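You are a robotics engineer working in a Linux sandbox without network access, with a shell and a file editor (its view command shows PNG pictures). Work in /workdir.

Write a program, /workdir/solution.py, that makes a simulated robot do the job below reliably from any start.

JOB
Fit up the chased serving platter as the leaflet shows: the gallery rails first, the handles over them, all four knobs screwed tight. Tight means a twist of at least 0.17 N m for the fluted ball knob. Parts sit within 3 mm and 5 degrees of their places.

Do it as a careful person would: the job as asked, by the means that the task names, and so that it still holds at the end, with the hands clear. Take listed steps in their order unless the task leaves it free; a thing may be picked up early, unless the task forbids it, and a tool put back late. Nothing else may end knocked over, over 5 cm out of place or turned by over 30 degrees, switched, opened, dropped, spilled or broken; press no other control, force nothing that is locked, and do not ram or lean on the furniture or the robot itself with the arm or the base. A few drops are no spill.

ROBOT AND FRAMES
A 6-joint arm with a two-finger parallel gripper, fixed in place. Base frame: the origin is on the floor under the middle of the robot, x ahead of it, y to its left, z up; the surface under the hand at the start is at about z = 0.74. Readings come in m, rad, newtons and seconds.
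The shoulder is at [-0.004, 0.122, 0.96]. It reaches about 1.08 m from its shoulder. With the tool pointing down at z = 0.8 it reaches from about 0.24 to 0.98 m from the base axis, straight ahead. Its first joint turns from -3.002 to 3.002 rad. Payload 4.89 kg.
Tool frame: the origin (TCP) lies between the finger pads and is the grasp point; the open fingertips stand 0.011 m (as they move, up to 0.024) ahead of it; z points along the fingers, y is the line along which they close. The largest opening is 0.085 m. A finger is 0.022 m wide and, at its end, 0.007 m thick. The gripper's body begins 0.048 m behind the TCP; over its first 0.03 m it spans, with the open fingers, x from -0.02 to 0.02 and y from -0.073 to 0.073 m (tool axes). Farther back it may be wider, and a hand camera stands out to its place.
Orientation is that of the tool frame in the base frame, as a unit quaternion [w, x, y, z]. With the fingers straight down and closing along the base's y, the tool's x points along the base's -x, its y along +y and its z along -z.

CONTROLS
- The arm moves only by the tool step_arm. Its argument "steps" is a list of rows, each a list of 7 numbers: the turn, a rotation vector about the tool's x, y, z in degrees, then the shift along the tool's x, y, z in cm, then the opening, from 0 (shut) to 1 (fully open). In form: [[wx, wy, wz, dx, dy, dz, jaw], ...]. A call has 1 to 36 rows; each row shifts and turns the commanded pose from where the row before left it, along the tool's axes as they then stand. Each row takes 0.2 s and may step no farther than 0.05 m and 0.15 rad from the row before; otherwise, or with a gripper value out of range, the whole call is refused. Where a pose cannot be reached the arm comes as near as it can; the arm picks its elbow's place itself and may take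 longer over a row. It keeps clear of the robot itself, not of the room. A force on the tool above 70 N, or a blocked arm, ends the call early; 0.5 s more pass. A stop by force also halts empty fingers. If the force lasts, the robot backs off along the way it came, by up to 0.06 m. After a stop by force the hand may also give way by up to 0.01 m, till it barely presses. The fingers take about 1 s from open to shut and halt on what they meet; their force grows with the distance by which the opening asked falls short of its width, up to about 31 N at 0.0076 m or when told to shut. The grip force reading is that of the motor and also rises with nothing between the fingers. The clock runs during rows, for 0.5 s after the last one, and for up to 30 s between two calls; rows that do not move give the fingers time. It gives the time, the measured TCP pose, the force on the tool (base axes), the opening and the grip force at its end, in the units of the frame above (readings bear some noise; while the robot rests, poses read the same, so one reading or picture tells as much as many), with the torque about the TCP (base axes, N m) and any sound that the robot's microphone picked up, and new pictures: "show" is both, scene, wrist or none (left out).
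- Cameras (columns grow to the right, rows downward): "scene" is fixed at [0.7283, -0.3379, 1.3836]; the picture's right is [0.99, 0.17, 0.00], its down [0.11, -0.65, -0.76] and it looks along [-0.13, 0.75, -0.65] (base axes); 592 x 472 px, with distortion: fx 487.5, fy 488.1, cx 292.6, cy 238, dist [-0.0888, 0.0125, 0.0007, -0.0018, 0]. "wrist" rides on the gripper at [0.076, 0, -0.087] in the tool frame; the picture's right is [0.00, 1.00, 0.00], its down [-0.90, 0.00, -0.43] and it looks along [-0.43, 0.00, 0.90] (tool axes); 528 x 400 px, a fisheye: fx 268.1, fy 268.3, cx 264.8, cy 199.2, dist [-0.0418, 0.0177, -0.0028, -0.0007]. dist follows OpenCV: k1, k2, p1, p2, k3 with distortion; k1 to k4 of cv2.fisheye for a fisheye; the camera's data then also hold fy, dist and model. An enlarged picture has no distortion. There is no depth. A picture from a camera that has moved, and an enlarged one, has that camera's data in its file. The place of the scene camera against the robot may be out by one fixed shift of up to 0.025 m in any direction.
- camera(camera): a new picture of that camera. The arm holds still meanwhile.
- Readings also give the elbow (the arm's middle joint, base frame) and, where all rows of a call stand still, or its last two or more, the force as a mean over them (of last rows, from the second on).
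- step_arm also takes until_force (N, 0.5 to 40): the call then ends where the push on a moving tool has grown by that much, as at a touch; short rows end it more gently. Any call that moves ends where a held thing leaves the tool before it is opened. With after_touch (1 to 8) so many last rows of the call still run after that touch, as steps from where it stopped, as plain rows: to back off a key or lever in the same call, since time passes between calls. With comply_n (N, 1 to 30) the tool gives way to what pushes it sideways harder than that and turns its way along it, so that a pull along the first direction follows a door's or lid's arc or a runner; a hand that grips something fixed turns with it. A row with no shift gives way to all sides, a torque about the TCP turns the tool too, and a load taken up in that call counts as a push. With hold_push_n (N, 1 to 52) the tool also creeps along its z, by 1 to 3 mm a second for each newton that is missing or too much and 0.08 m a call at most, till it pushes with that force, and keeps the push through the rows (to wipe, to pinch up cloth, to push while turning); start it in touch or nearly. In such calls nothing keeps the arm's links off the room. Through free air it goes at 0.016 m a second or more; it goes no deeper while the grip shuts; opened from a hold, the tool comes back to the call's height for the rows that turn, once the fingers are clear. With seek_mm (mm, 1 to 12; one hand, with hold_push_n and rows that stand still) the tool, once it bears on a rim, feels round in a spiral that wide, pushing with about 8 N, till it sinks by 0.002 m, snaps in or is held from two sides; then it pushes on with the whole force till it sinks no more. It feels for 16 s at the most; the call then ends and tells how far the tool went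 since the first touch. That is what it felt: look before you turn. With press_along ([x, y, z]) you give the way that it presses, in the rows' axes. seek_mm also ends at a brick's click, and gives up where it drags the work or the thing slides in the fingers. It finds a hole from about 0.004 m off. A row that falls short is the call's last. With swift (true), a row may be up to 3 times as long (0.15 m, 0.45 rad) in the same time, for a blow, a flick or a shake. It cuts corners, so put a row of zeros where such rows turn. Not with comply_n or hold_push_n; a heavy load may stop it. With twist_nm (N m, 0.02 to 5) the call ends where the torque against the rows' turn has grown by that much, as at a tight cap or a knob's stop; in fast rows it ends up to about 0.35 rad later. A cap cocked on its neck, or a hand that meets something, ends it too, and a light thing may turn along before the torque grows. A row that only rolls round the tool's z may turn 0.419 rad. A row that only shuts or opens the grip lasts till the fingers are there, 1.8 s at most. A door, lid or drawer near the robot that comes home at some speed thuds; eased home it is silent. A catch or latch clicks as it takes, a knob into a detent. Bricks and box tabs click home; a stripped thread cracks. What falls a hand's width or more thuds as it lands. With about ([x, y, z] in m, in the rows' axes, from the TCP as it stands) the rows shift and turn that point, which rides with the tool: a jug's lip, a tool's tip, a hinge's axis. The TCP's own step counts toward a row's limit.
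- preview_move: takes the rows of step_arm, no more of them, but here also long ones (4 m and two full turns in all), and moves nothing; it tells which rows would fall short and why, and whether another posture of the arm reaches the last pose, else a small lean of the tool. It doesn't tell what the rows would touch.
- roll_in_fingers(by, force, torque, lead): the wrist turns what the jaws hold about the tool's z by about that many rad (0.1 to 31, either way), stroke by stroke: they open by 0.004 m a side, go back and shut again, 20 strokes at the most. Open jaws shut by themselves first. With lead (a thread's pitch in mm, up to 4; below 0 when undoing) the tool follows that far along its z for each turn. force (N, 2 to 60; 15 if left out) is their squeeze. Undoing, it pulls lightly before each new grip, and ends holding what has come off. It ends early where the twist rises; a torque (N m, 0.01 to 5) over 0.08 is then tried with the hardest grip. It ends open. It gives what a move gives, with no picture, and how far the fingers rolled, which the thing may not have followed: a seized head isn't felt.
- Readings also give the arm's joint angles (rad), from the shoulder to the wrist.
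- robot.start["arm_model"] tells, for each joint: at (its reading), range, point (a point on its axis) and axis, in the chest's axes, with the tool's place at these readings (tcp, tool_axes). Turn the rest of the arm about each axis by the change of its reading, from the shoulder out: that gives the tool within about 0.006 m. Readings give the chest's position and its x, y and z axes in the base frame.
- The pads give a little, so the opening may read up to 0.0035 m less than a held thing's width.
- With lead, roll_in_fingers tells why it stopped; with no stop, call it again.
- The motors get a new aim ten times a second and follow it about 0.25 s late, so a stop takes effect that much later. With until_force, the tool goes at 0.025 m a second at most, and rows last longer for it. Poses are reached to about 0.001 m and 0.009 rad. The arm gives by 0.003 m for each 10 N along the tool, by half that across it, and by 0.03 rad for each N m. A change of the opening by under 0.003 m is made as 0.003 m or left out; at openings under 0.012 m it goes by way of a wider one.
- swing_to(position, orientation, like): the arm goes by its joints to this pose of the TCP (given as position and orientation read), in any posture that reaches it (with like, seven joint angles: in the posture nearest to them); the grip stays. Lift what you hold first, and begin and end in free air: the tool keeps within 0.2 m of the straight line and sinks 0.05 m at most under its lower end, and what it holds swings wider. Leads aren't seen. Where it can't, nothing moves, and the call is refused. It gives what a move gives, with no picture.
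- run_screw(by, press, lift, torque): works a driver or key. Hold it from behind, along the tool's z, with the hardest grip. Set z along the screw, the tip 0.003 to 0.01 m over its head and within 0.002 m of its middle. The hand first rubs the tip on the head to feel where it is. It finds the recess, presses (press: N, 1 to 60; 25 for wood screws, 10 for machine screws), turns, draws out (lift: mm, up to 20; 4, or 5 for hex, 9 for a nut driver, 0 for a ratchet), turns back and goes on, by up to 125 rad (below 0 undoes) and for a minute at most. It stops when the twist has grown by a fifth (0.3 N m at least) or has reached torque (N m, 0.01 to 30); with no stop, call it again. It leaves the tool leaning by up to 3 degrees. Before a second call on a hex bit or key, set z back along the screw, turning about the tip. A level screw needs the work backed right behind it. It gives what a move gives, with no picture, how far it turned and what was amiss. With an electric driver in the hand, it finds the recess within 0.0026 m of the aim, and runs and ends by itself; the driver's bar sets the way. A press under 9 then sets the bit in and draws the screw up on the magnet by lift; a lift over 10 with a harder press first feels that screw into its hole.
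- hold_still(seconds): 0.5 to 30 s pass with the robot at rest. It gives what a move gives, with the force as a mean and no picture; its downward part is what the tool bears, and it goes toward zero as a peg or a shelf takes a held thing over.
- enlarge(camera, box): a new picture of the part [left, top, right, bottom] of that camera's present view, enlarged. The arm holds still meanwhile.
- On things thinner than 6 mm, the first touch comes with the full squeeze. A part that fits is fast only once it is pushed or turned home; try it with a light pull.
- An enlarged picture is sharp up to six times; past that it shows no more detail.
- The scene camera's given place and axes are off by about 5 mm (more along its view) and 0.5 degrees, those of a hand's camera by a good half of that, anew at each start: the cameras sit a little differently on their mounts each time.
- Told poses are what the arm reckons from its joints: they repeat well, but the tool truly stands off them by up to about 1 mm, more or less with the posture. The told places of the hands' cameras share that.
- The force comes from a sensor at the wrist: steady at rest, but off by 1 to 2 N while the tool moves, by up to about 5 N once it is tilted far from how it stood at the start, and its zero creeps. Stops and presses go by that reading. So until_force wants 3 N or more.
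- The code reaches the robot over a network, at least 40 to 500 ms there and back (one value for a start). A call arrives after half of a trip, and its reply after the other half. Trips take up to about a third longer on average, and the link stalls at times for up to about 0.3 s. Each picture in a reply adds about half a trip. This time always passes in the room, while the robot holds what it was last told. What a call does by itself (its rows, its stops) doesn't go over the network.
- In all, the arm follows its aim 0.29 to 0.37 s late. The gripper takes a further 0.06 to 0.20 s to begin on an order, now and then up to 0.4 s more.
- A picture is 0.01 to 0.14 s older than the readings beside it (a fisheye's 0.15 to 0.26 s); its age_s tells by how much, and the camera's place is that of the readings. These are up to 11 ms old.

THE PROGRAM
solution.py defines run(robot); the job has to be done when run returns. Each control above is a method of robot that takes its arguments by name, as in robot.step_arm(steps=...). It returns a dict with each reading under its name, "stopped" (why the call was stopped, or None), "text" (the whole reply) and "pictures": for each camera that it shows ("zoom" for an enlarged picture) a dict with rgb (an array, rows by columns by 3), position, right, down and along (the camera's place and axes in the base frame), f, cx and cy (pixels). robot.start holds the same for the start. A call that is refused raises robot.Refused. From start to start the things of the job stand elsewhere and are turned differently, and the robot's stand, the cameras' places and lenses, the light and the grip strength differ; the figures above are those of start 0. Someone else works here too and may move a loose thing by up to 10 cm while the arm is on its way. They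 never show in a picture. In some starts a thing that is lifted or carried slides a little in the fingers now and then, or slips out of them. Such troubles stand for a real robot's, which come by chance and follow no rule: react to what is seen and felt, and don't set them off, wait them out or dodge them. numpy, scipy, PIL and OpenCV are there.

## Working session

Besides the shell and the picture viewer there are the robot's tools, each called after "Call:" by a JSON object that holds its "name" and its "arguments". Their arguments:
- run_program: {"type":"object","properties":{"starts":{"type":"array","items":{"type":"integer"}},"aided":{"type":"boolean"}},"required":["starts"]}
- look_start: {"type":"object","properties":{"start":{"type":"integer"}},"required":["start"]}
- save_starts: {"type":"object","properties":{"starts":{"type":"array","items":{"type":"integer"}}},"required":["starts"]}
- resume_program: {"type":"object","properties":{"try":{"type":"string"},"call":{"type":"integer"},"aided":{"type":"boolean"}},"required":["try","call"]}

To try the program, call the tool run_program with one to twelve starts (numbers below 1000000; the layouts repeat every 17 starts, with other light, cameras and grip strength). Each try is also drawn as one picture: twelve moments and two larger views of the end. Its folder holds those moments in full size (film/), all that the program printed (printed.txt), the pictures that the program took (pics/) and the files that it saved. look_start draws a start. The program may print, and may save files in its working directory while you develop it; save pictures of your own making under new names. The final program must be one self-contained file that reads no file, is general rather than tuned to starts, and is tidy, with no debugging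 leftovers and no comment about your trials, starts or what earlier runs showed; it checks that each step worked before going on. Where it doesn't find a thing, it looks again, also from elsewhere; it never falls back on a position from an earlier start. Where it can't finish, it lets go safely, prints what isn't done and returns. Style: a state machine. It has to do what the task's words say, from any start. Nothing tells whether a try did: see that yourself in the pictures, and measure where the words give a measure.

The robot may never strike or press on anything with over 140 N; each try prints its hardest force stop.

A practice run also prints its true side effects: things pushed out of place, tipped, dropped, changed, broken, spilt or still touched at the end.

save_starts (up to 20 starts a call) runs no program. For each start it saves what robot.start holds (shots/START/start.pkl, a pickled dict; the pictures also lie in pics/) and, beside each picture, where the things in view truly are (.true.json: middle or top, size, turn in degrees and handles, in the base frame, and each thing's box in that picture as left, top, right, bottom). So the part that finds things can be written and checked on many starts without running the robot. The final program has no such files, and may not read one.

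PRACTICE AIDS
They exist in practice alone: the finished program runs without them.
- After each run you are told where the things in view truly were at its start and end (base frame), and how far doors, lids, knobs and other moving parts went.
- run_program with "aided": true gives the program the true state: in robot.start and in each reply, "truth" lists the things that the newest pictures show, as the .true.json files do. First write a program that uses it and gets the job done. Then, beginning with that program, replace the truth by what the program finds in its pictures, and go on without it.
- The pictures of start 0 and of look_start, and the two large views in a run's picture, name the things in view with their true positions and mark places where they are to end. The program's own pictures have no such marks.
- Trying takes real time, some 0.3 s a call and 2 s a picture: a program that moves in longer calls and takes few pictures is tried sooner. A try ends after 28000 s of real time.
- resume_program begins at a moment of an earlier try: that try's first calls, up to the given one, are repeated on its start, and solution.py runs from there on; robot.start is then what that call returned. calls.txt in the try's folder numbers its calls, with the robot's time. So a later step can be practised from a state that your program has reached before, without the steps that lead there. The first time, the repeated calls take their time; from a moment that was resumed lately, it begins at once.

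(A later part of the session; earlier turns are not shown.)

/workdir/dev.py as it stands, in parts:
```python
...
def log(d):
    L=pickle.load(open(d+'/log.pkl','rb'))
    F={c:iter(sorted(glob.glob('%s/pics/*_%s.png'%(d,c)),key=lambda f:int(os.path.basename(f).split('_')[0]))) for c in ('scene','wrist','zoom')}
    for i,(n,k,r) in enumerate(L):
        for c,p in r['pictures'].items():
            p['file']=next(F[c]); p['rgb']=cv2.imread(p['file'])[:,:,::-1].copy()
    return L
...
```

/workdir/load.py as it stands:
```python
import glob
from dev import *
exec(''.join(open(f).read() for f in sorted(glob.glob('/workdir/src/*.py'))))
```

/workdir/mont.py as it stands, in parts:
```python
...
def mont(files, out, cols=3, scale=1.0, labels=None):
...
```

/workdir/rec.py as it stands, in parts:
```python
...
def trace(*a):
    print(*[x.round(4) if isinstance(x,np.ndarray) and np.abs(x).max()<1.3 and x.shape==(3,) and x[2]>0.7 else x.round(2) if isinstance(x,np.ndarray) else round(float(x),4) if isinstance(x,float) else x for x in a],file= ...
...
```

Call:
{"name": "run_program", "arguments": {"starts": [51,52,53,55,56,59,61,62,63,64,66,67], "aided": true}}

```text
start 51: the program ran to its end; ended at 1489 s after 429 calls; force stops 0; side effects: none; picture: runs/011_start51/film.png
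truly, at the start (base frame, m): chased serving platter middle [0.643, 0.383, 0.77], turned 36.0 degrees; pierced gallery rail middle [0.506, 0.436, 0.759], turned 43.0 degrees; arched scroll handle middle [0.462, 0.483, 0.775], turned -47.0 degrees; pierced gallery rail middle [0.63, 0.09, 0.759], turned 135.0 degrees; arched scroll handle middle [0.864, 0.148, 0.775], turned -27.0 degrees; fluted ball knob middle [0.289, 0.574, 0.752], turned 3.0 degrees; fluted ball knob middle [0.441, 0.609, 0.762], turned 59.0 degrees; fluted ball knob middle [0.769, 0.182, 0.762], turned -48.0 degrees; fluted ball knob middle [0.736, 0.113, 0.762], turned -36.0 degrees
truly, at the end (base frame, m): chased serving platter middle [0.639, 0.385, 0.77], turned 35.0 degrees; pierced gallery rail middle [0.596, 0.444, 0.768], turned 35.0 degrees; arched scroll handle middle [0.541, 0.316, 0.807], turned -145.0 degrees; pierced gallery rail middle [0.68, 0.326, 0.768], turned -145.0 degrees; arched scroll handle middle [0.739, 0.457, 0.797], turned -145.0 degrees; fluted ball knob middle [0.697, 0.515, 0.791], turned -61.0 degrees; fluted ball knob middle [0.582, 0.256, 0.801], turned 19.0 degrees; fluted ball knob middle [0.498, 0.374, 0.801], turned -43.0 degrees; fluted ball knob middle [0.781, 0.397, 0.791], turned -27.0 degrees; green felt board middle [0.639, 0.293, 0.745], turned -47.0 degrees
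The platter is fitted up.

start 52: the program ran to its end; ended at 1905 s after 810 calls; force stops 0; side effects: none; picture: runs/011_start52/film.png
truly, at the start (base frame, m): chased serving platter middle [0.628, 0.409, 0.77], turned -145.0 degrees; pierced gallery rail middle [0.45, 0.481, 0.759], turned 43.0 degrees; arched scroll handle middle [0.405, 0.528, 0.775], turned -47.0 degrees; pierced gallery rail middle [0.7, 0.178, 0.759], turned -146.0 degrees; arched scroll handle middle [0.79, -0.006, 0.765], turned -47.0 degrees; fluted ball knob middle [0.373, 0.653, 0.762], turned -175.0 degrees; fluted ball knob middle [0.378, 0.353, 0.762], turned -150.0 degrees; fluted ball knob middle [0.845, 0.277, 0.762], turned 66.0 degrees; fluted ball knob middle [0.593, 0.156, 0.762], turned 126.0 degrees
truly, at the end (base frame, m): chased serving platter middle [0.633, 0.411, 0.77], turned -145.0 degrees; pierced gallery rail middle [0.675, 0.352, 0.768], turned 35.0 degrees; arched scroll handle middle [0.534, 0.342, 0.807], turned -145.0 degrees; pierced gallery rail middle [0.593, 0.47, 0.768], turned -145.0 degrees; arched scroll handle middle [0.735, 0.482, 0.797], turned -145.0 degrees; fluted ball knob middle [0.775, 0.422, 0.791], turned -14.0 degrees; fluted ball knob middle [0.576, 0.282, 0.801], turned 169.0 degrees; fluted ball knob middle [0.532, 0.538, 0.762], turned 117.0 degrees; fluted ball knob middle [0.493, 0.4, 0.801], turned -5.0 degrees; green felt board middle [0.583, 0.338, 0.745], turned -47.0 degrees
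Not fitted: 1 x knob
Last trouble: something was not found, or did not go on

start 53: the program ran to its end; ended at 1868 s after 519 calls; force stops 0; side effects: none; picture: runs/011_start53/film.png
truly, at the start (base frame, m): chased serving platter middle [0.682, 0.321, 0.77], turned -147.0 degrees; pierced gallery rail middle [0.511, 0.399, 0.759], turned 47.0 degrees; arched scroll handle middle [0.399, 0.471, 0.775], turned -49.0 degrees; pierced gallery rail middle [0.575, 0.147, 0.759], turned -41.0 degrees; arched scroll handle middle [0.953, 0.014, 0.774], turned 47.0 degrees; fluted ball knob middle [0.304, 0.401, 0.762], turned -113.0 degrees; fluted ball knob middle [0.404, 0.645, 0.752], turned -130.0 degrees; fluted ball knob middle [1.006, 0.091, 0.762], turned 71.0 degrees; fluted ball knob middle [0.959, 0.104, 0.762], turned 54.0 degrees; green felt board middle [0.654, 0.266, 0.745], turned -43.0 degrees
truly, at the end (base frame, m): chased serving platter middle [0.682, 0.322, 0.77], turned -147.0 degrees; pierced gallery rail middle [0.72, 0.262, 0.768], turned 33.0 degrees; arched scroll handle middle [0.58, 0.256, 0.807], turned -147.0 degrees; pierced gallery rail middle [0.643, 0.383, 0.768], turned 33.0 degrees; arched scroll handle middle [0.786, 0.39, 0.797], turned 33.0 degrees; fluted ball knob middle [0.62, 0.196, 0.801], turned -161.0 degrees; fluted ball knob middle [0.824, 0.329, 0.791], turned -87.0 degrees; fluted ball knob middle [0.746, 0.45, 0.791], turned 82.0 degrees; fluted ball knob middle [0.541, 0.317, 0.801], turned -54.0 degrees; green felt board middle [0.654, 0.266, 0.745], turned -43.0 degrees
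The platter is fitted up.

start 55: the program ran to its end; ended at 1502 s after 434 calls; force stops 0; side effects: none; picture: runs/011_start55/film.png
truly, at the start (base frame, m): chased serving platter middle [0.665, 0.428, 0.775], turned -47.0 degrees; pierced gallery rail middle [0.542, 0.566, 0.759], turned -147.0 degrees; arched scroll handle middle [0.473, 0.605, 0.775], turned -47.0 degrees; pierced gallery rail middle [0.896, 0.354, 0.759], turned -45.0 degrees; arched scroll handle middle [0.917, 0.163, 0.775], turned 41.0 degrees; fluted ball knob middle [0.477, 0.681, 0.762], turned 140.0 degrees; fluted ball knob middle [0.39, 0.691, 0.762], turned -64.0 degrees; fluted ball knob middle [0.774, 0.239, 0.762], turned 101.0 degrees; fluted ball knob middle [0.65, 0.245, 0.762], turned 13.0 degrees; green felt board middle [0.65, 0.415, 0.745], turned -47.0 degrees
truly, at the end (base frame, m): chased serving platter middle [0.667, 0.431, 0.775], turned -47.0 degrees; pierced gallery rail middle [0.614, 0.383, 0.773], turned 133.0 degrees; arched scroll handle middle [0.75, 0.342, 0.807], turned -47.0 degrees; pierced gallery rail middle [0.72, 0.481, 0.773], turned -47.0 degrees; arched scroll handle middle [0.584, 0.521, 0.807], turned 133.0 degrees; fluted ball knob middle [0.531, 0.471, 0.801], turned -28.0 degrees; fluted ball knob middle [0.636, 0.57, 0.801], turned -93.0 degrees; fluted ball knob middle [0.697, 0.293, 0.801], turned 91.0 degrees; fluted ball knob middle [0.803, 0.391, 0.801], turned 1.0 degrees; green felt board middle [0.651, 0.415, 0.745], turned -47.0 degrees
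The platter is fitted up.

start 56: the program ran to its end; ended at 1532 s after 449 calls; force stops 0; side effects: none; picture: runs/011_start56/film.png
truly, at the start (base frame, m): chased serving platter middle [0.58, 0.332, 0.775], turned -8.0 degrees; pierced gallery rail middle [0.414, 0.449, 0.759], turned 46.0 degrees; arched scroll handle middle [0.367, 0.494, 0.775], turned -44.0 degrees; pierced gallery rail middle [0.692, 0.176, 0.759], turned 46.0 degrees; arched scroll handle middle [0.689, 0.052, 0.775], turned 175.0 degrees; fluted ball knob middle [0.234, 0.455, 0.762], turned -9.0 degrees; fluted ball knob middle [0.293, 0.57, 0.762], turned 158.0 degrees; fluted ball knob middle [0.835, 0.074, 0.762], turned 31.0 degrees; fluted ball knob middle [0.895, 0.139, 0.762], turned 152.0 degrees
truly, at the end (base frame, m): chased serving platter middle [0.58, 0.33, 0.775], turned -8.0 degrees; pierced gallery rail middle [0.59, 0.401, 0.773], turned -8.0 degrees; arched scroll handle middle [0.7, 0.313, 0.807], turned -8.0 degrees; pierced gallery rail middle [0.57, 0.259, 0.773], turned -8.0 degrees; arched scroll handle middle [0.459, 0.347, 0.807], turned -8.0 degrees; fluted ball knob middle [0.69, 0.241, 0.801], turned -68.0 degrees; fluted ball knob middle [0.449, 0.276, 0.801], turned 98.0 degrees; fluted ball knob middle [0.711, 0.384, 0.801], turned 31.0 degrees; fluted ball knob middle [0.47, 0.419, 0.801], turned 18.0 degrees; green felt board middle [0.553, 0.312, 0.745], turned -44.0 degrees
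The platter is fitted up.

start 59: the program ran to its end; ended at 1691 s after 539 calls; force stops 0; side effects: none; picture: runs/011_start59/film.png
truly, at the start (base frame, m): chased serving platter middle [0.582, -0.388, 0.775], turned 21.0 degrees; pierced gallery rail middle [0.677, -0.192, 0.759], turned -49.0 degrees; arched scroll handle middle [0.726, -0.15, 0.775], turned -139.0 degrees; pierced gallery rail middle [0.334, -0.431, 0.759], turned 130.0 degrees; arched scroll handle middle [0.235, -0.526, 0.775], turned 140.0 degrees; fluted ball knob middle [0.554, -0.118, 0.762], turned 92.0 degrees; fluted ball knob middle [0.571, -0.185, 0.762], turned -41.0 degrees; fluted ball knob middle [0.38, -0.283, 0.762], turned -46.0 degrees; fluted ball knob middle [0.347, -0.653, 0.762], turned 108.0 degrees; green felt board middle [0.529, -0.32, 0.745], turned -139.0 degrees
truly, at the end (base frame, m): chased serving platter middle [0.584, -0.39, 0.775], turned 21.0 degrees; pierced gallery rail middle [0.61, -0.456, 0.773], turned 21.0 degrees; arched scroll handle middle [0.698, -0.346, 0.807], turned -159.0 degrees; pierced gallery rail middle [0.558, -0.323, 0.773], turned -159.0 degrees; arched scroll handle middle [0.47, -0.434, 0.807], turned -159.0 degrees; fluted ball knob middle [0.672, -0.279, 0.801], turned -66.0 degrees; fluted ball knob middle [0.496, -0.501, 0.801], turned -91.0 degrees; fluted ball knob middle [0.444, -0.366, 0.801], turned -52.0 degrees; fluted ball knob middle [0.724, -0.413, 0.801], turned 114.0 degrees; green felt board middle [0.529, -0.32, 0.745], turned -139.0 degrees
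The platter is fitted up.

start 61: the program ran to its end; ended at 1065 s after 628 calls; force stops 0; side effects: none; picture: runs/011_start61/film.png
truly, at the start (base frame, m): chased serving platter middle [0.646, 0.389, 0.77], turned 50.0 degrees; pierced gallery rail middle [0.384, 0.286, 0.749], turned -39.0 degrees; arched scroll handle middle [0.356, 0.564, 0.775], turned -43.0 degrees; pierced gallery rail middle [0.703, 0.265, 0.759], turned 47.0 degrees; arched scroll handle middle [0.735, 0.208, 0.775], turned -43.0 degrees; fluted ball knob middle [0.232, 0.602, 0.762], turned -34.0 degrees; fluted ball knob middle [0.514, 0.51, 0.762], turned -85.0 degrees; fluted ball knob middle [0.729, 0.047, 0.762], turned 88.0 degrees; fluted ball knob middle [0.669, 0.102, 0.762], turned 100.0 degrees; green felt board middle [0.545, 0.386, 0.745], turned -43.0 degrees
truly, at the end (base frame, m): chased serving platter middle [0.646, 0.389, 0.77], turned 50.0 degrees; pierced gallery rail middle [0.429, 0.504, 0.759], turned 48.0 degrees; arched scroll handle middle [0.356, 0.564, 0.775], turned -43.0 degrees; pierced gallery rail middle [0.591, 0.436, 0.768], turned 50.0 degrees; arched scroll handle middle [0.735, 0.208, 0.775], turned -43.0 degrees; fluted ball knob middle [0.232, 0.602, 0.762], turned -34.0 degrees; fluted ball knob middle [0.514, 0.51, 0.762], turned -85.0 degrees; fluted ball knob middle [0.729, 0.047, 0.762], turned 88.0 degrees; fluted ball knob middle [0.669, 0.102, 0.762], turned 100.0 degrees; green felt board middle [0.545, 0.386, 0.745], turned -43.0 degrees
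Not fitted: 1 x rail, 2 x handle, 4 x knob
Last trouble: something was not found, or did not go on

start 62: the program ran to its end; ended at 1585 s after 482 calls; force stops 0; side effects: none; picture: runs/011_start62/film.png
truly, at the start (base frame, m): chased serving platter middle [0.661, 0.513, 0.775], turned -48.0 degrees; pierced gallery rail middle [0.516, 0.645, 0.759], turned 42.0 degrees; arched scroll handle middle [0.445, 0.689, 0.775], turned -48.0 degrees; pierced gallery rail middle [0.777, 0.355, 0.759], turned 42.0 degrees; arched scroll handle middle [0.777, 0.293, 0.775], turned 138.0 degrees; fluted ball knob middle [0.463, 0.526, 0.762], turned 142.0 degrees; fluted ball knob middle [0.457, 0.829, 0.762], turned -35.0 degrees; fluted ball knob middle [0.883, 0.353, 0.762], turned 91.0 degrees; fluted ball knob middle [0.825, 0.512, 0.762], turned 114.0 degrees
truly, at the end (base frame, m): chased serving platter middle [0.656, 0.51, 0.775], turned -47.0 degrees; pierced gallery rail middle [0.709, 0.559, 0.773], turned -47.0 degrees; arched scroll handle middle [0.739, 0.42, 0.807], turned -47.0 degrees; pierced gallery rail middle [0.604, 0.461, 0.773], turned 133.0 degrees; arched scroll handle middle [0.574, 0.599, 0.807], turned 133.0 degrees; fluted ball knob middle [0.686, 0.371, 0.801], turned 102.0 degrees; fluted ball knob middle [0.792, 0.469, 0.801], turned -88.0 degrees; fluted ball knob middle [0.521, 0.551, 0.801], turned 101.0 degrees; fluted ball knob middle [0.627, 0.648, 0.801], turned 102.0 degrees; green felt board middle [0.646, 0.5, 0.745], turned -48.0 degrees
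The platter is fitted up.

start 63: the program ran to its end; ended at 1655 s after 455 calls; force stops 0; side effects: none; picture: runs/011_start63/film.png
truly, at the start (base frame, m): chased serving platter middle [0.612, 0.515, 0.775], turned -23.0 degrees; pierced gallery rail middle [0.42, 0.598, 0.759], turned 45.0 degrees; arched scroll handle middle [0.344, 0.61, 0.775], turned 149.0 degrees; pierced gallery rail middle [0.546, 0.272, 0.759], turned -65.0 degrees; arched scroll handle middle [0.862, 0.348, 0.775], turned 104.0 degrees; fluted ball knob middle [0.433, 0.774, 0.762], turned -125.0 degrees; fluted ball knob middle [0.38, 0.483, 0.762], turned -126.0 degrees; fluted ball knob middle [0.797, 0.208, 0.762], turned -128.0 degrees; fluted ball knob middle [0.865, 0.211, 0.754], turned -70.0 degrees; green felt board middle [0.558, 0.46, 0.745], turned -45.0 degrees
truly, at the end (base frame, m): chased serving platter middle [0.614, 0.518, 0.775], turned -24.0 degrees; pierced gallery rail middle [0.585, 0.453, 0.773], turned -24.0 degrees; arched scroll handle middle [0.725, 0.468, 0.807], turned 156.0 degrees; pierced gallery rail middle [0.643, 0.584, 0.773], turned -24.0 degrees; arched scroll handle middle [0.503, 0.568, 0.807], turned 156.0 degrees; fluted ball knob middle [0.532, 0.634, 0.801], turned -156.0 degrees; fluted ball knob middle [0.696, 0.403, 0.801], turned 61.0 degrees; fluted ball knob middle [0.473, 0.502, 0.801], turned 117.0 degrees; fluted ball knob middle [0.755, 0.534, 0.801], turned -13.0 degrees; green felt board middle [0.558, 0.46, 0.745], turned -45.0 degrees
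The platter is fitted up.

start 64: the program ran to its end; ended at 1626 s after 484 calls; force stops 0; side effects: none; picture: runs/011_start64/film.png
truly, at the start (base frame, m): chased serving platter middle [0.583, 0.377, 0.775], turned 113.0 degrees; pierced gallery rail middle [0.341, 0.482, 0.759], turned 47.0 degrees; arched scroll handle middle [0.294, 0.526, 0.775], turned -43.0 degrees; pierced gallery rail middle [0.371, 0.268, 0.759], turned 121.0 degrees; arched scroll handle middle [0.577, 0.086, 0.775], turned -159.0 degrees; fluted ball knob middle [0.145, 0.488, 0.762], turned 70.0 degrees; fluted ball knob middle [0.278, 0.641, 0.762], turned -52.0 degrees; fluted ball knob middle [0.861, 0.103, 0.752], turned 40.0 degrees; fluted ball knob middle [0.72, 0.026, 0.752], turned 76.0 degrees; green felt board middle [0.483, 0.348, 0.745], turned -43.0 degrees
truly, at the end (base frame, m): chased serving platter middle [0.584, 0.381, 0.775], turned 112.0 degrees; pierced gallery rail middle [0.65, 0.408, 0.773], turned 112.0 degrees; arched scroll handle middle [0.629, 0.268, 0.807], turned -68.0 degrees; pierced gallery rail middle [0.517, 0.355, 0.773], turned -68.0 degrees; arched scroll handle middle [0.538, 0.494, 0.807], turned -68.0 degrees; fluted ball knob middle [0.471, 0.468, 0.801], turned -98.0 degrees; fluted ball knob middle [0.562, 0.241, 0.801], turned -117.0 degrees; fluted ball knob middle [0.605, 0.521, 0.801], turned 103.0 degrees; fluted ball knob middle [0.696, 0.294, 0.801], turned -23.0 degrees; green felt board middle [0.483, 0.349, 0.745], turned -43.0 degrees
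The platter is fitted up.

start 66: the program ran to its end; ended at 1919 s after 1067 calls; force stops 0; side effects: none; picture: runs/011_start66/film.png
truly, at the start (base frame, m): chased serving platter middle [0.664, 0.306, 0.775], turned -24.0 degrees; pierced gallery rail middle [0.481, 0.394, 0.759], turned 42.0 degrees; arched scroll handle middle [0.363, 0.469, 0.775], turned 43.0 degrees; pierced gallery rail middle [0.726, 0.095, 0.759], turned 42.0 degrees; arched scroll handle middle [0.747, -0.072, 0.775], turned 51.0 degrees; fluted ball knob middle [0.471, 0.552, 0.762], turned -67.0 degrees; fluted ball knob middle [0.423, 0.252, 0.762], turned -65.0 degrees; fluted ball knob middle [0.621, 0.05, 0.762], turned -45.0 degrees; fluted ball knob middle [0.981, -0.01, 0.752], turned 83.0 degrees; green felt board middle [0.611, 0.248, 0.745], turned -48.0 degrees
truly, at the end (base frame, m): chased serving platter middle [0.662, 0.304, 0.775], turned -24.0 degrees; pierced gallery rail middle [0.69, 0.369, 0.773], turned -24.0 degrees; arched scroll handle middle [0.773, 0.255, 0.807], turned 156.0 degrees; pierced gallery rail middle [0.633, 0.238, 0.773], turned -24.0 degrees; arched scroll handle middle [0.55, 0.353, 0.807], turned 157.0 degrees; fluted ball knob middle [0.753, 0.092, 0.762], turned -155.0 degrees; fluted ball knob middle [0.654, 0.126, 0.762], turned -82.0 degrees; fluted ball knob middle [0.521, 0.287, 0.801], turned -30.0 degrees; fluted ball knob middle [0.981, -0.01, 0.752], turned 83.0 degrees; green felt board middle [0.611, 0.248, 0.745], turned -48.0 degrees
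Not fitted: 3 x knob
Last trouble: something was not found, or did not go on

start 67: the program ran to its end; ended at 1923 s after 1057 calls; force stops 0; side effects: none; picture: runs/011_start67/film.png
truly, at the start (base frame, m): chased serving platter middle [0.632, 0.519, 0.775], turned 77.0 degrees; pierced gallery rail middle [0.473, 0.6, 0.759], turned 47.0 degrees; arched scroll handle middle [0.393, 0.677, 0.775], turned 114.0 degrees; pierced gallery rail middle [0.834, 0.392, 0.759], turned -134.0 degrees; arched scroll handle middle [0.795, 0.296, 0.775], turned -43.0 degrees; fluted ball knob middle [0.32, 0.576, 0.762], turned -20.0 degrees; fluted ball knob middle [0.429, 0.812, 0.762], turned -159.0 degrees; fluted ball knob middle [0.925, 0.281, 0.762], turned -6.0 degrees; fluted ball knob middle [0.784, 0.151, 0.762], turned -138.0 degrees
truly, at the end (base frame, m): chased serving platter middle [0.633, 0.519, 0.775], turned 77.0 degrees; pierced gallery rail middle [0.563, 0.535, 0.773], turned 77.0 degrees; arched scroll handle middle [0.606, 0.4, 0.807], turned 78.0 degrees; pierced gallery rail middle [0.703, 0.504, 0.773], turned 78.0 degrees; arched scroll handle middle [0.66, 0.638, 0.807], turned -102.0 degrees; fluted ball knob middle [0.761, 0.332, 0.762], turned -61.0 degrees; fluted ball knob middle [0.429, 0.812, 0.762], turned -159.0 degrees; fluted ball knob middle [0.925, 0.281, 0.762], turned -6.0 degrees; fluted ball knob middle [0.807, 0.429, 0.762], turned 101.0 degrees; green felt board middle [0.605, 0.474, 0.745], turned -43.0 degrees
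Not fitted: 4 x knob
Last trouble: something was not found, or did not go on
```

```bash
cd /workdir
grep -h "TROUBLE" runs/011_*/trace.txt | cut -c1-90 | sed 's/[0-9]\+/N/g' | sort | uniq -c; for s in 52 66 67; do echo "--- $s"; n=$(grep -n "== SCREW\|== SLIP_ON" runs/011_start$s/trace.txt | tail -1 | cut -d: -f1); sed -n "$((n+8)),$((n+44))p" runs/011_start$s/trace.txt | grep -v "^==" | cut -c1-150; done
```

```text
      1 TROUBLE the fingers missed the knob [ N.N -N.N  N.N ]
      1 TROUBLE the fingers missed the knob [N.N N.N N.N]
      1 TROUBLE the knob does not come up [ N.N  -N.N  N.N]
--- 52
platter 6 6 [0.6356 0.4119 0.7945] [2.04 0.78] -145.1656 None
on seat 1 [0.26, None] [[1.8, 0.6, -0.6]]
knob 0.54 [0.7267 0.5569 0.7552] [ 0.473  -0.2386  0.8481] [ 3.88 -1.76 -4.75]
glimpse (0.4, [1.37, 1.15], np.float64(0.1)) 0.0403
grip 0.0264 28.6 [-0.2, 0.1, 0.8] [-0.07 -0.64 25.26] False 5
rest [ 98.03 181.33  25.15] [ 0.08  0.04 -1.  ] -0.1813
down True [ 1.51 -0.11  2.65] [0.9, -0.1, 0.5]
knob 0.59 [0.5337 0.5374 0.765 ] [ 0.5117 -0.3392  0.7893] [-0.26 -0.28  0.57]
glimpse (0.67, [-0.2, 0.01], np.float64(0.0)) 0.0397
grip 0.0243 28.4 [0.4, -0.2, 0.5] [-5.87 -0.9  23.53] False 11
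rest [105.2  180.92  23.69] [-0.32 -0.3  -0.9 ] 0.0757
down True [-0.    0.39  3.71] [0.4, -0.8, 1.5]
knob 0.61 [0.5311 0.5383 0.7653] [ 0.0805 -0.0269  0.9964] [-1.29  0.12 -0.19]
glimpse (0.59, [0.95, 0.15], np.float64(0.2)) 0.0403
grip 0.0243 28.7 [0.5, -0.2, 0.9] [ 0.37  0.31 23.85] True 0
glimpse (0.47, [1.05, -0.03], np.float64(0.2)) 0.0243
check 1 1 [0.96] [-0.66 -0.4   0.03] [ 0.   -0.    0.01]
glimpse (0.47, [0.87, -0.04], np.float64(-0.1)) 0.0243
entry [-0.49  0.47  0.02] [0.04 0.   0.26] [0.6, 0.3, 0.1]
knob on True -2.4074 [0.8, 0.0, 0.2]
rest [101.19 179.75  23.85] [ 0. -0. -1.] -0.1732
down True [-0.37  0.19  3.25] [0.7, 0.0, 0.6]
knob 0.62 [0.5329 0.5389 0.7649] [0.0891 0.0373 0.9953] [ 0.95  0.61 -0.15]
--- 66
glimpse (0.7, [-0.67, 0.2], np.float64(0.2)) 0.04
grip 0.0249 24.1 [0.1, 0.6, -0.3] [ 0.59  0.3  24.19] True 0
glimpse (0.54, [-0.53, 0.15], np.float64(0.5)) 0.0249
check 0 1 [None] [0. 0. 0.] [0. 0. 0.]
glimpse (0.59, [-1.06, 0.07], np.float64(0.6)) 0.0249
rest [  50.39 -240.48   24.18] [-0.  0. -1.] -0.0196
down True [-0.41 -0.35  0.22] [0.6, 0.4, -0.4]
[('h', 0.47, [0.779, 0.261]), ('k', 0.83, [0.806, 0.104]), ('k', 0.78, [0.422, 0.251]), ('k', 0.73, [0.978, -0.01]), ('k', 0.48, [0.507, 0.287]), ('k'
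platter 6 6 [0.6608 0.3029 0.7992] [-0.09 -0.04] 156.4298 None
on seat 0 [None, None] [[0.0, 0.0, 0.0]]
knob 0.68 [0.8061 0.1046 0.7612] [ 0.0362 -0.007   0.9993] [-0.2606  0.3421  1.2491]
glimpse (0.7, [-0.31, 0.48], np.float64(0.2)) 0.04
grip 0.0244 23.5 [0.0, 0.2, -0.1] [ 0.04 -0.   23.85] True 0
glimpse (0.58, [-0.09, -0.05], np.float64(0.3)) 0.0244
check 0 1 [None] [0. 0. 0.] [0. 0. 0.]
glimpse (0.57, [-0.04, 0.08], np.float64(0.4)) 0.0244
rest [  -0.04 -210.09   23.85] [ 0.  0. -1.] 0.0041
down True [-0.62 -1.27 -0.55] [0.3, 0.6, -0.3]
[('k', 0.8, [0.75, 0.089]), ('k', 0.8, [0.422, 0.251]), ('k', 0.73, [0.98, -0.011])]
platter 6 6 [0.6608 0.3028 0.7993] [-0.15  0.01] 156.3621 None
on seat 1 [0.3, None] [[3.4, 2.7, -0.2]]
knob 0.66 [0.75   0.0901 0.7614] [0.0548 0.022  0.9983] [-0.08  1.43  1.43]
--- 67
```

```bash
cd /workdir && cat > tr.sh <<'E'
#!/bin/bash
# tr.sh dir from to : trace lines with the call number of their state
awk -v a=$2 -v b=$3 '/^==/{c=$4; s=substr($2,1,4); next} {if(c>=a&&c<=b) print c,s,$0}' runs/$1/trace.txt | sed 's/np.float64//g; s/  */ /g' | cut -c1-${4:-140}
E
chmod +x tr.sh; echo 67; ./tr.sh 011_start67 185 260; echo 52; grep -n "== SCREW" runs/011_start52/trace.txt; ./tr.sh 011_start52 365 440 | head -30; for s in 51 52 53 55 56 59 62 63 64 66; do echo $s $(grep -h "^pull\|^knob on" runs/011_start$s/trace.txt | head -8 | awk '/^knob/{printf "%s %.1f ",$3,$4} /^pull/{printf "p%.1f | ",$2}') $(grep "rose" runs/011_start$s/trace.txt | awk '{print $2}'); done
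```

```text
67
214 INSP platter 7 8 [0.6337 0.5191 0.7968] [0.26 1.51] 77.6009 None
214 INSP on seat 0 [None, None, None, None] [[0.0, 0.0, 0.0], [0.0, 0.0, 0.0]]
226 LOCA handle 4 [(0.87, 0.02), (0.89, 0.0), (0.89, 0.02), (0.89, 0.0)] [0.4523 0.6195 0.7511] [ 0.05 0.68 -1.88]
234 GRAS glimpse (0.92, [1.02, 0.74], (-0.9)) 0.0337
234 GRAS grip 0.0123 21.9 [-0.1, -1.6, 0.5] [-0.59 0.16 49.97] True 0
234 GRAS glimpse (0.91, [0.54, 0.72], (-0.8)) 0.0123
241 ALIG check 1 2 [None, 0.94] [-0.57 1.59 -0.03] [ 0. -0. 0.]
241 ALIG glimpse (0.81, [0.53, 0.62], (-1.2)) 0.0123
245 PUT_ rest [ 49.61 209.91 49.97] [-0. -0. -1.] 0.2583
245 PUT_ down True [-1.1629 -0.6225 1.0252] [0.0, -0.3, 0.0]
249 SURV [('h', (0.54), [0.489, 0.653]), ('h', 0.45, [0.617, 0.404]), ('k', 0.82, [0.786, 0.151]), ('k', 0.81, [0.32, 0.576]), ('k', 0.81, [
52
87:== SCREW 296.7 222
181:== SCREW 771.7 388
206:== SCREW 1063.5 439
231:== SCREW 1363.9 490
370 ALIG check 1 1 [0.96] [-0.04 -0.25 0.01] [-0. 0. 0.]
370 ALIG glimpse (0.51, [0.32, -0.26], (0.2)) 0.0248
370 ALIG entry [-0.17 0.39 -0.26] [ 0.06 0.14 -0.03] [0.4, -0.4, -0.5]
376 STAR knob on True 1.0626 [0.9, -0.3, -0.1]
378 ALIG check 1 1 [0.97] [-0.01 0.16 -0. ] [ 0. -0. -0.]
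378 ALIG glimpse (0.54, [-0.0, -0.18], (-0.2)) 0.0248
378 ALIG entry [-0.7475 -0.3664 0.7441] [-0.03 -0.1 -0.03] [0.5, 0.0, -0.1]
384 STAR knob on True 3.5898 [1.0, 0.3, -2.7]
384 STAR first turn 3.8997 None [-0.4, -1.3, -3.2] [0.05, -0.01, 0.02]
384 STAR pull 7.7838 3.5904 [-0.7, -2.8, -7.8] [-0.85, -2.26, -7.14]
388 SCRE roll 7.0 4 [ 1.05 0.31 -0.05] 0.6 0.27 
388 SCRE roll 14.0 4 [1.59 0.85 2.62] 0.7 0.27 
388 SCRE roll 21.0 4 [0.18 0.05 2.88] 0.2 0.26 
388 SCRE roll 28.0 4 [1.13 0.89 5.43] 0.3 0.27 
388 SCRE roll 35.0 4 [ 0.72 -0.1 6.47] 0.5 0.27 
388 SCRE roll 35.9 3 [ 1.07 -0. 6.56] 0.2 -0.21 the twist at the wrist rose to the torque asked for
402 INSP platter 6 6 [0.6341 0.4118 0.7944] [1.79 1.07] -144.8515 None
402 INSP on seat 2 [0.57, 0.65] [[0.2, 0.4, -1.4]]
414 LOCA knob 0.65 [0.3745 0.6538 0.7617] [0.0178 0.0422 0.999 ] [-1.84 0.18 1.65]
422 GRAS glimpse (0.66, [0.29, 0.03], (-0.1)) 0.0403
422 GRAS grip 0.0243 28.8 [0.7, -0.1, 0.1] [ 0.04 0.58 24.64] True 0
422 GRAS glimpse (0.56, [0.57, -0.02], (0.1)) 0.0243
429 ALIG check 1 1 [0.97] [-0.04 -0.17 0. ] [-0. -0. -0.01]
429 ALIG glimpse (0.56, [0.55, -0.04], (0.1)) 0.0243
429 ALIG entry [ 0.58 0.59 -0.06] [-0.09 -0.36 -0.18] [0.6, 0.1, -0.1]
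435 STAR knob on True 1.6485 [-0.1, -0.7, 0.5]
435 STAR first turn 1.4498 None [0.1, -1.0, -0.4] [0.07, 0.06, -0.02]
435 STAR pull 0.3091 -0.4514 [0.6, -0.4, -0.4] [0.42, -0.55, -0.73]
439 SCRE roll 7.0 4 [-0.25 -1.19 -0.29] 0.6 0.43 
439 SCRE roll 14.0 4 [-0.67 -0.51 2.71] 0.6 0.43 
51 True 4.8 p7.0 | True 4.4 p8.0 | True 4.6 p5.9 | True 1.0 True 4.3 36.0 36.2 35.7 35.5
52 True 1.8 p0.4 | True 0.7 True 0.2 True 0.6 True 1.1 True 0.6 True 0.4 37.8 35.9 38.0
53 True 3.5 p-0.2 | True 4.9 p7.5 | True 3.9 p0.2 | True 4.9 p7.0 | 37.9 35.9 37.7 36.4
55 True 2.5 p0.3 | True 0.1 True 2.6 p8.0 | True 5.7 p7.4 | True 5.4 37.7 35.7 35.9 36.2
56 True 5.0 p1.9 | True 3.9 p8.3 | False 4.5 p3.3 | True 4.9 p6.3 | 38.7 36.5 36.3 35.8
59 True 4.4 p2.3 | True 1.9 p0.9 | True 1.5 True 4.5 p8.6 | False 5.1 36.0 37.9 35.5 35.9
62 True 4.3 p7.3 | True 5.4 p7.5 | True 4.3 p7.9 | True 4.6 p5.5 | 35.9 35.6 35.9 35.5
63 True 2.5 p-0.1 | True 0.8 True 0.3 True 3.2 p0.8 | True 5.8 p4.9 | 38.9 38.9 35.6 37.8
64 True 1.4 False 4.6 p-0.2 | True 1.0 True 0.2 True 3.3 p0.7 | True 1.8 35.5 37.6 37.9 35.9
66 True 0.8 False 3.8 p1.6 | 2.8
```

```bash
cd /workdir && ./tr.sh 011_start67 40 214 | grep -v "glimpse\|grip\|LOCA"; ./tr.sh 011_start67 249 1100 | grep  "check\|platter" | head -12; cat > t9.py <<'E'
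from load import *
import sys
def show(d,calls,out='tmp/a.png',cols=4,scale=0.6):
    L=log('runs/'+d)
    idx=[i for i in calls if i<len(L) and 'zoom' in L[i][2]['pictures']]
    return [L[i][2]['pictures']['zoom']['file'] for i in idx],[d[-2:]+':'+str(i) for i in idx]
if __name__=='__main__':
    F=[];Lb=[]
    for a in sys.argv[3:]:
        d,r=a.split(':'); lo,hi=(r.split('-')+[r])[:2]
        f,l=show(d,range(int(lo),int(hi)+1)); F+=f; Lb+=l
    mont(F,'tmp/a.png',int(sys.argv[1]),float(sys.argv[2]),Lb)
E
cp t9.py show.py; grep "== ALIGN" runs/011_start66/trace.txt | sed -n '6,9p'
```

```text
62 ALIG check 2 2 [0.99, 0.88] [-0.33 0.48 0.08] [-0. 0.01 -0.08]
62 ALIG entry [ 0.17 0.62 -0.05] [ 0.15 0.1 -0.01] [0.8, 0.3, -1.7]
69 SLIP slip False 0.2029 [0.0, -0.1, -1.5] [-0.02, 0.06, 0.02]
72 INSP platter 8 8 [0.6329 0.5188 0.8 ] [-0.17 0.01] 77.2384 None
72 INSP on seat 4 [0.52, 0.55, 0.78, 0.74] [[0.4, -0.4, -0.4], [0.4, -0.5, -0.2]]
99 ALIG check 2 2 [0.96, 0.94] [-0.49 0.27 0.02] [0. 0. 0.]
99 ALIG entry [0.24 0.39 0.37] [-0.18 -0.06 0.1 ] [1.4, -0.3, -1.8]
106 SLIP slip False 1.3006 [1.0, -0.1, -2.4] [-0.02, 0.14, -0.02]
109 INSP platter 8 8 [0.633 0.519 0.8002] [-0.11 0.14] 77.2323 None
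109 INSP on seat 4 [0.84, 0.57, 0.58, 0.54] [[0.6, -0.4, 0.5], [0.6, 0.7, -0.3]]
136 ALIG check 2 2 [0.94, 0.53] [-0.1 0.12 0.01] [-0. 0. -0.01]
136 ALIG entry [ 0.13 -0.77 -0.27] [ 0.17 0. -0.06] [0.3, -0.5, -1.2]
143 SLIP slip True 3.1326 [-0.1, -0.6, -1.7] [0.1, -0.01, -0.04]
143 SLIP slip False 0.0322 [0.4, -0.3, -0.4] [0.04, 0.09, 0.0]
147 INSP platter 8 8 [0.6339 0.5191 0.8 ] [-0.09 0.09] 77.5499 None
147 INSP on seat 4 [0.8, 0.75, 0.85, 0.8] [[-0.6, 0.3, 0.4], [0.6, 0.3, 0.3]]
174 ALIG check 1 2 [None, 0.94] [ 0.39 0.13 -0. ] [-0. 0. -0.01]
178 PUT_ rest [ 0.5 210.08 50. ] [ 0. 0. -1.] 0.0001
178 PUT_ down True [1.25 0.67 0.6 ] [-0.3, -0.3, -0.8]
182 SURV [('h', (0.63), [0.452, 0.619]), ('h', 0.42, [0.597, 0.399]), ('k', 0.83, [0.321, 0.576]), ('k', 0.81, [0.433, 0.812]), ('k', 0.81, 
214 INSP platter 7 8 [0.6337 0.5191 0.7968] [0.26 1.51] 77.6009 None
214 INSP on seat 0 [None, None, None, None] [[0.0, 0.0, 0.0], [0.0, 0.0, 0.0]]
267 INSP platter 8 8 [0.6337 0.5188 0.7998] [-0.18 0.07] 77.5373 None
294 ALIG check 1 2 [None, 0.95] [0.28 0.4 0. ] [ 0. -0. -0.01]
334 INSP platter 8 8 [0.6341 0.5191 0.8003] [-0.01 0.14] 77.562 None
361 ALIG check 1 2 [None, 0.93] [ 0.07 -0.11 -0. ] [-0. 0. -0.]
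387 INSP platter 8 8 [0.6339 0.5191 0.8 ] [-0.09 0.09] 77.5462 None
414 ALIG check 1 2 [None, 0.95] [0.3 0.19 0. ] [-0. 0. -0.01]
454 INSP platter 8 8 [0.6339 0.5188 0.7999] [-0.16 0.07] 77.5559 None
481 ALIG check 1 2 [None, 0.94] [0.35 0.23 0. ] [-0. 0. -0.01]
507 INSP platter 8 8 [0.6337 0.519 0.8 ] [-0.09 0.13] 77.5721 None
534 ALIG check 1 2 [None, 0.95] [ 0.55 0.37 -0. ] [-0. 0. -0.02]
574 INSP platter 8 8 [0.6339 0.519 0.8002] [0.01 0.05] 77.5279 None
601 ALIG check 1 2 [None, 0.94] [ 0.24 0.06 -0. ] [-0. 0. -0.01]
== ALIGN 305.5 218
== ALIGN 651.0 289
== ALIGN 762.2 355
== ALIGN 844.4 407
```

```bash
cd /workdir && ./tr.sh 011_start67 600 1100 | grep  "check\|TROUB\|knob on" | head -8;  ./tr.sh 011_start66 225 290 | grep -v "glimpse\|grip\|LOCA\|roll"; python3 show.py 4 0.6 011_start67:136-139 011_start67:174-177 011_start66:289-291 011_start66:355-356 011_start67:1000-1003 011_start66:277-286
```

```text
601 ALIG check 1 2 [None, 0.94] [ 0.24 0.06 -0. ] [-0. 0. -0.01]
654 ALIG check 1 2 [None, 0.94] [0.32 0.29 0. ] [ 0. -0. -0.01]
721 ALIG check 1 2 [None, 0.94] [0.27 0.36 0. ] [ 0. -0. -0.01]
774 ALIG check 1 2 [None, 0.94] [ 0.28 -0.17 -0. ] [-0. 0. -0.01]
841 ALIG check 1 2 [None, 0.95] [0.37 0.22 0. ] [-0. 0. -0.01]
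894 ALIG check 2 2 [0.47, 0.94] [0.19 0.06 0.05] [-0. -0.01 0.01]
931 ALIG check 1 1 [0.77] [-0.53 0.18 -0. ] [ 0. -0. -0.01]
937 STAR knob on True 1.972 [-0.4, -2.5, 0.1]
244 INSP platter 6 6 [0.661 0.3029 0.7992] [-0.06 0.04] 156.4883 None
244 INSP on seat 2 [0.67, 0.53] [[0.3, -0.1, -0.3]]
262 INSP platter 5 6 [0.6609 0.303 0.7994] [-0.09 0.31] 156.3965 None
262 INSP on seat 2 [0.68, 0.56] [[0.1, 0.1, -0.7]]
289 ALIG check 0 1 [None] [0. 0. 0.] [0. 0. 0.]
```

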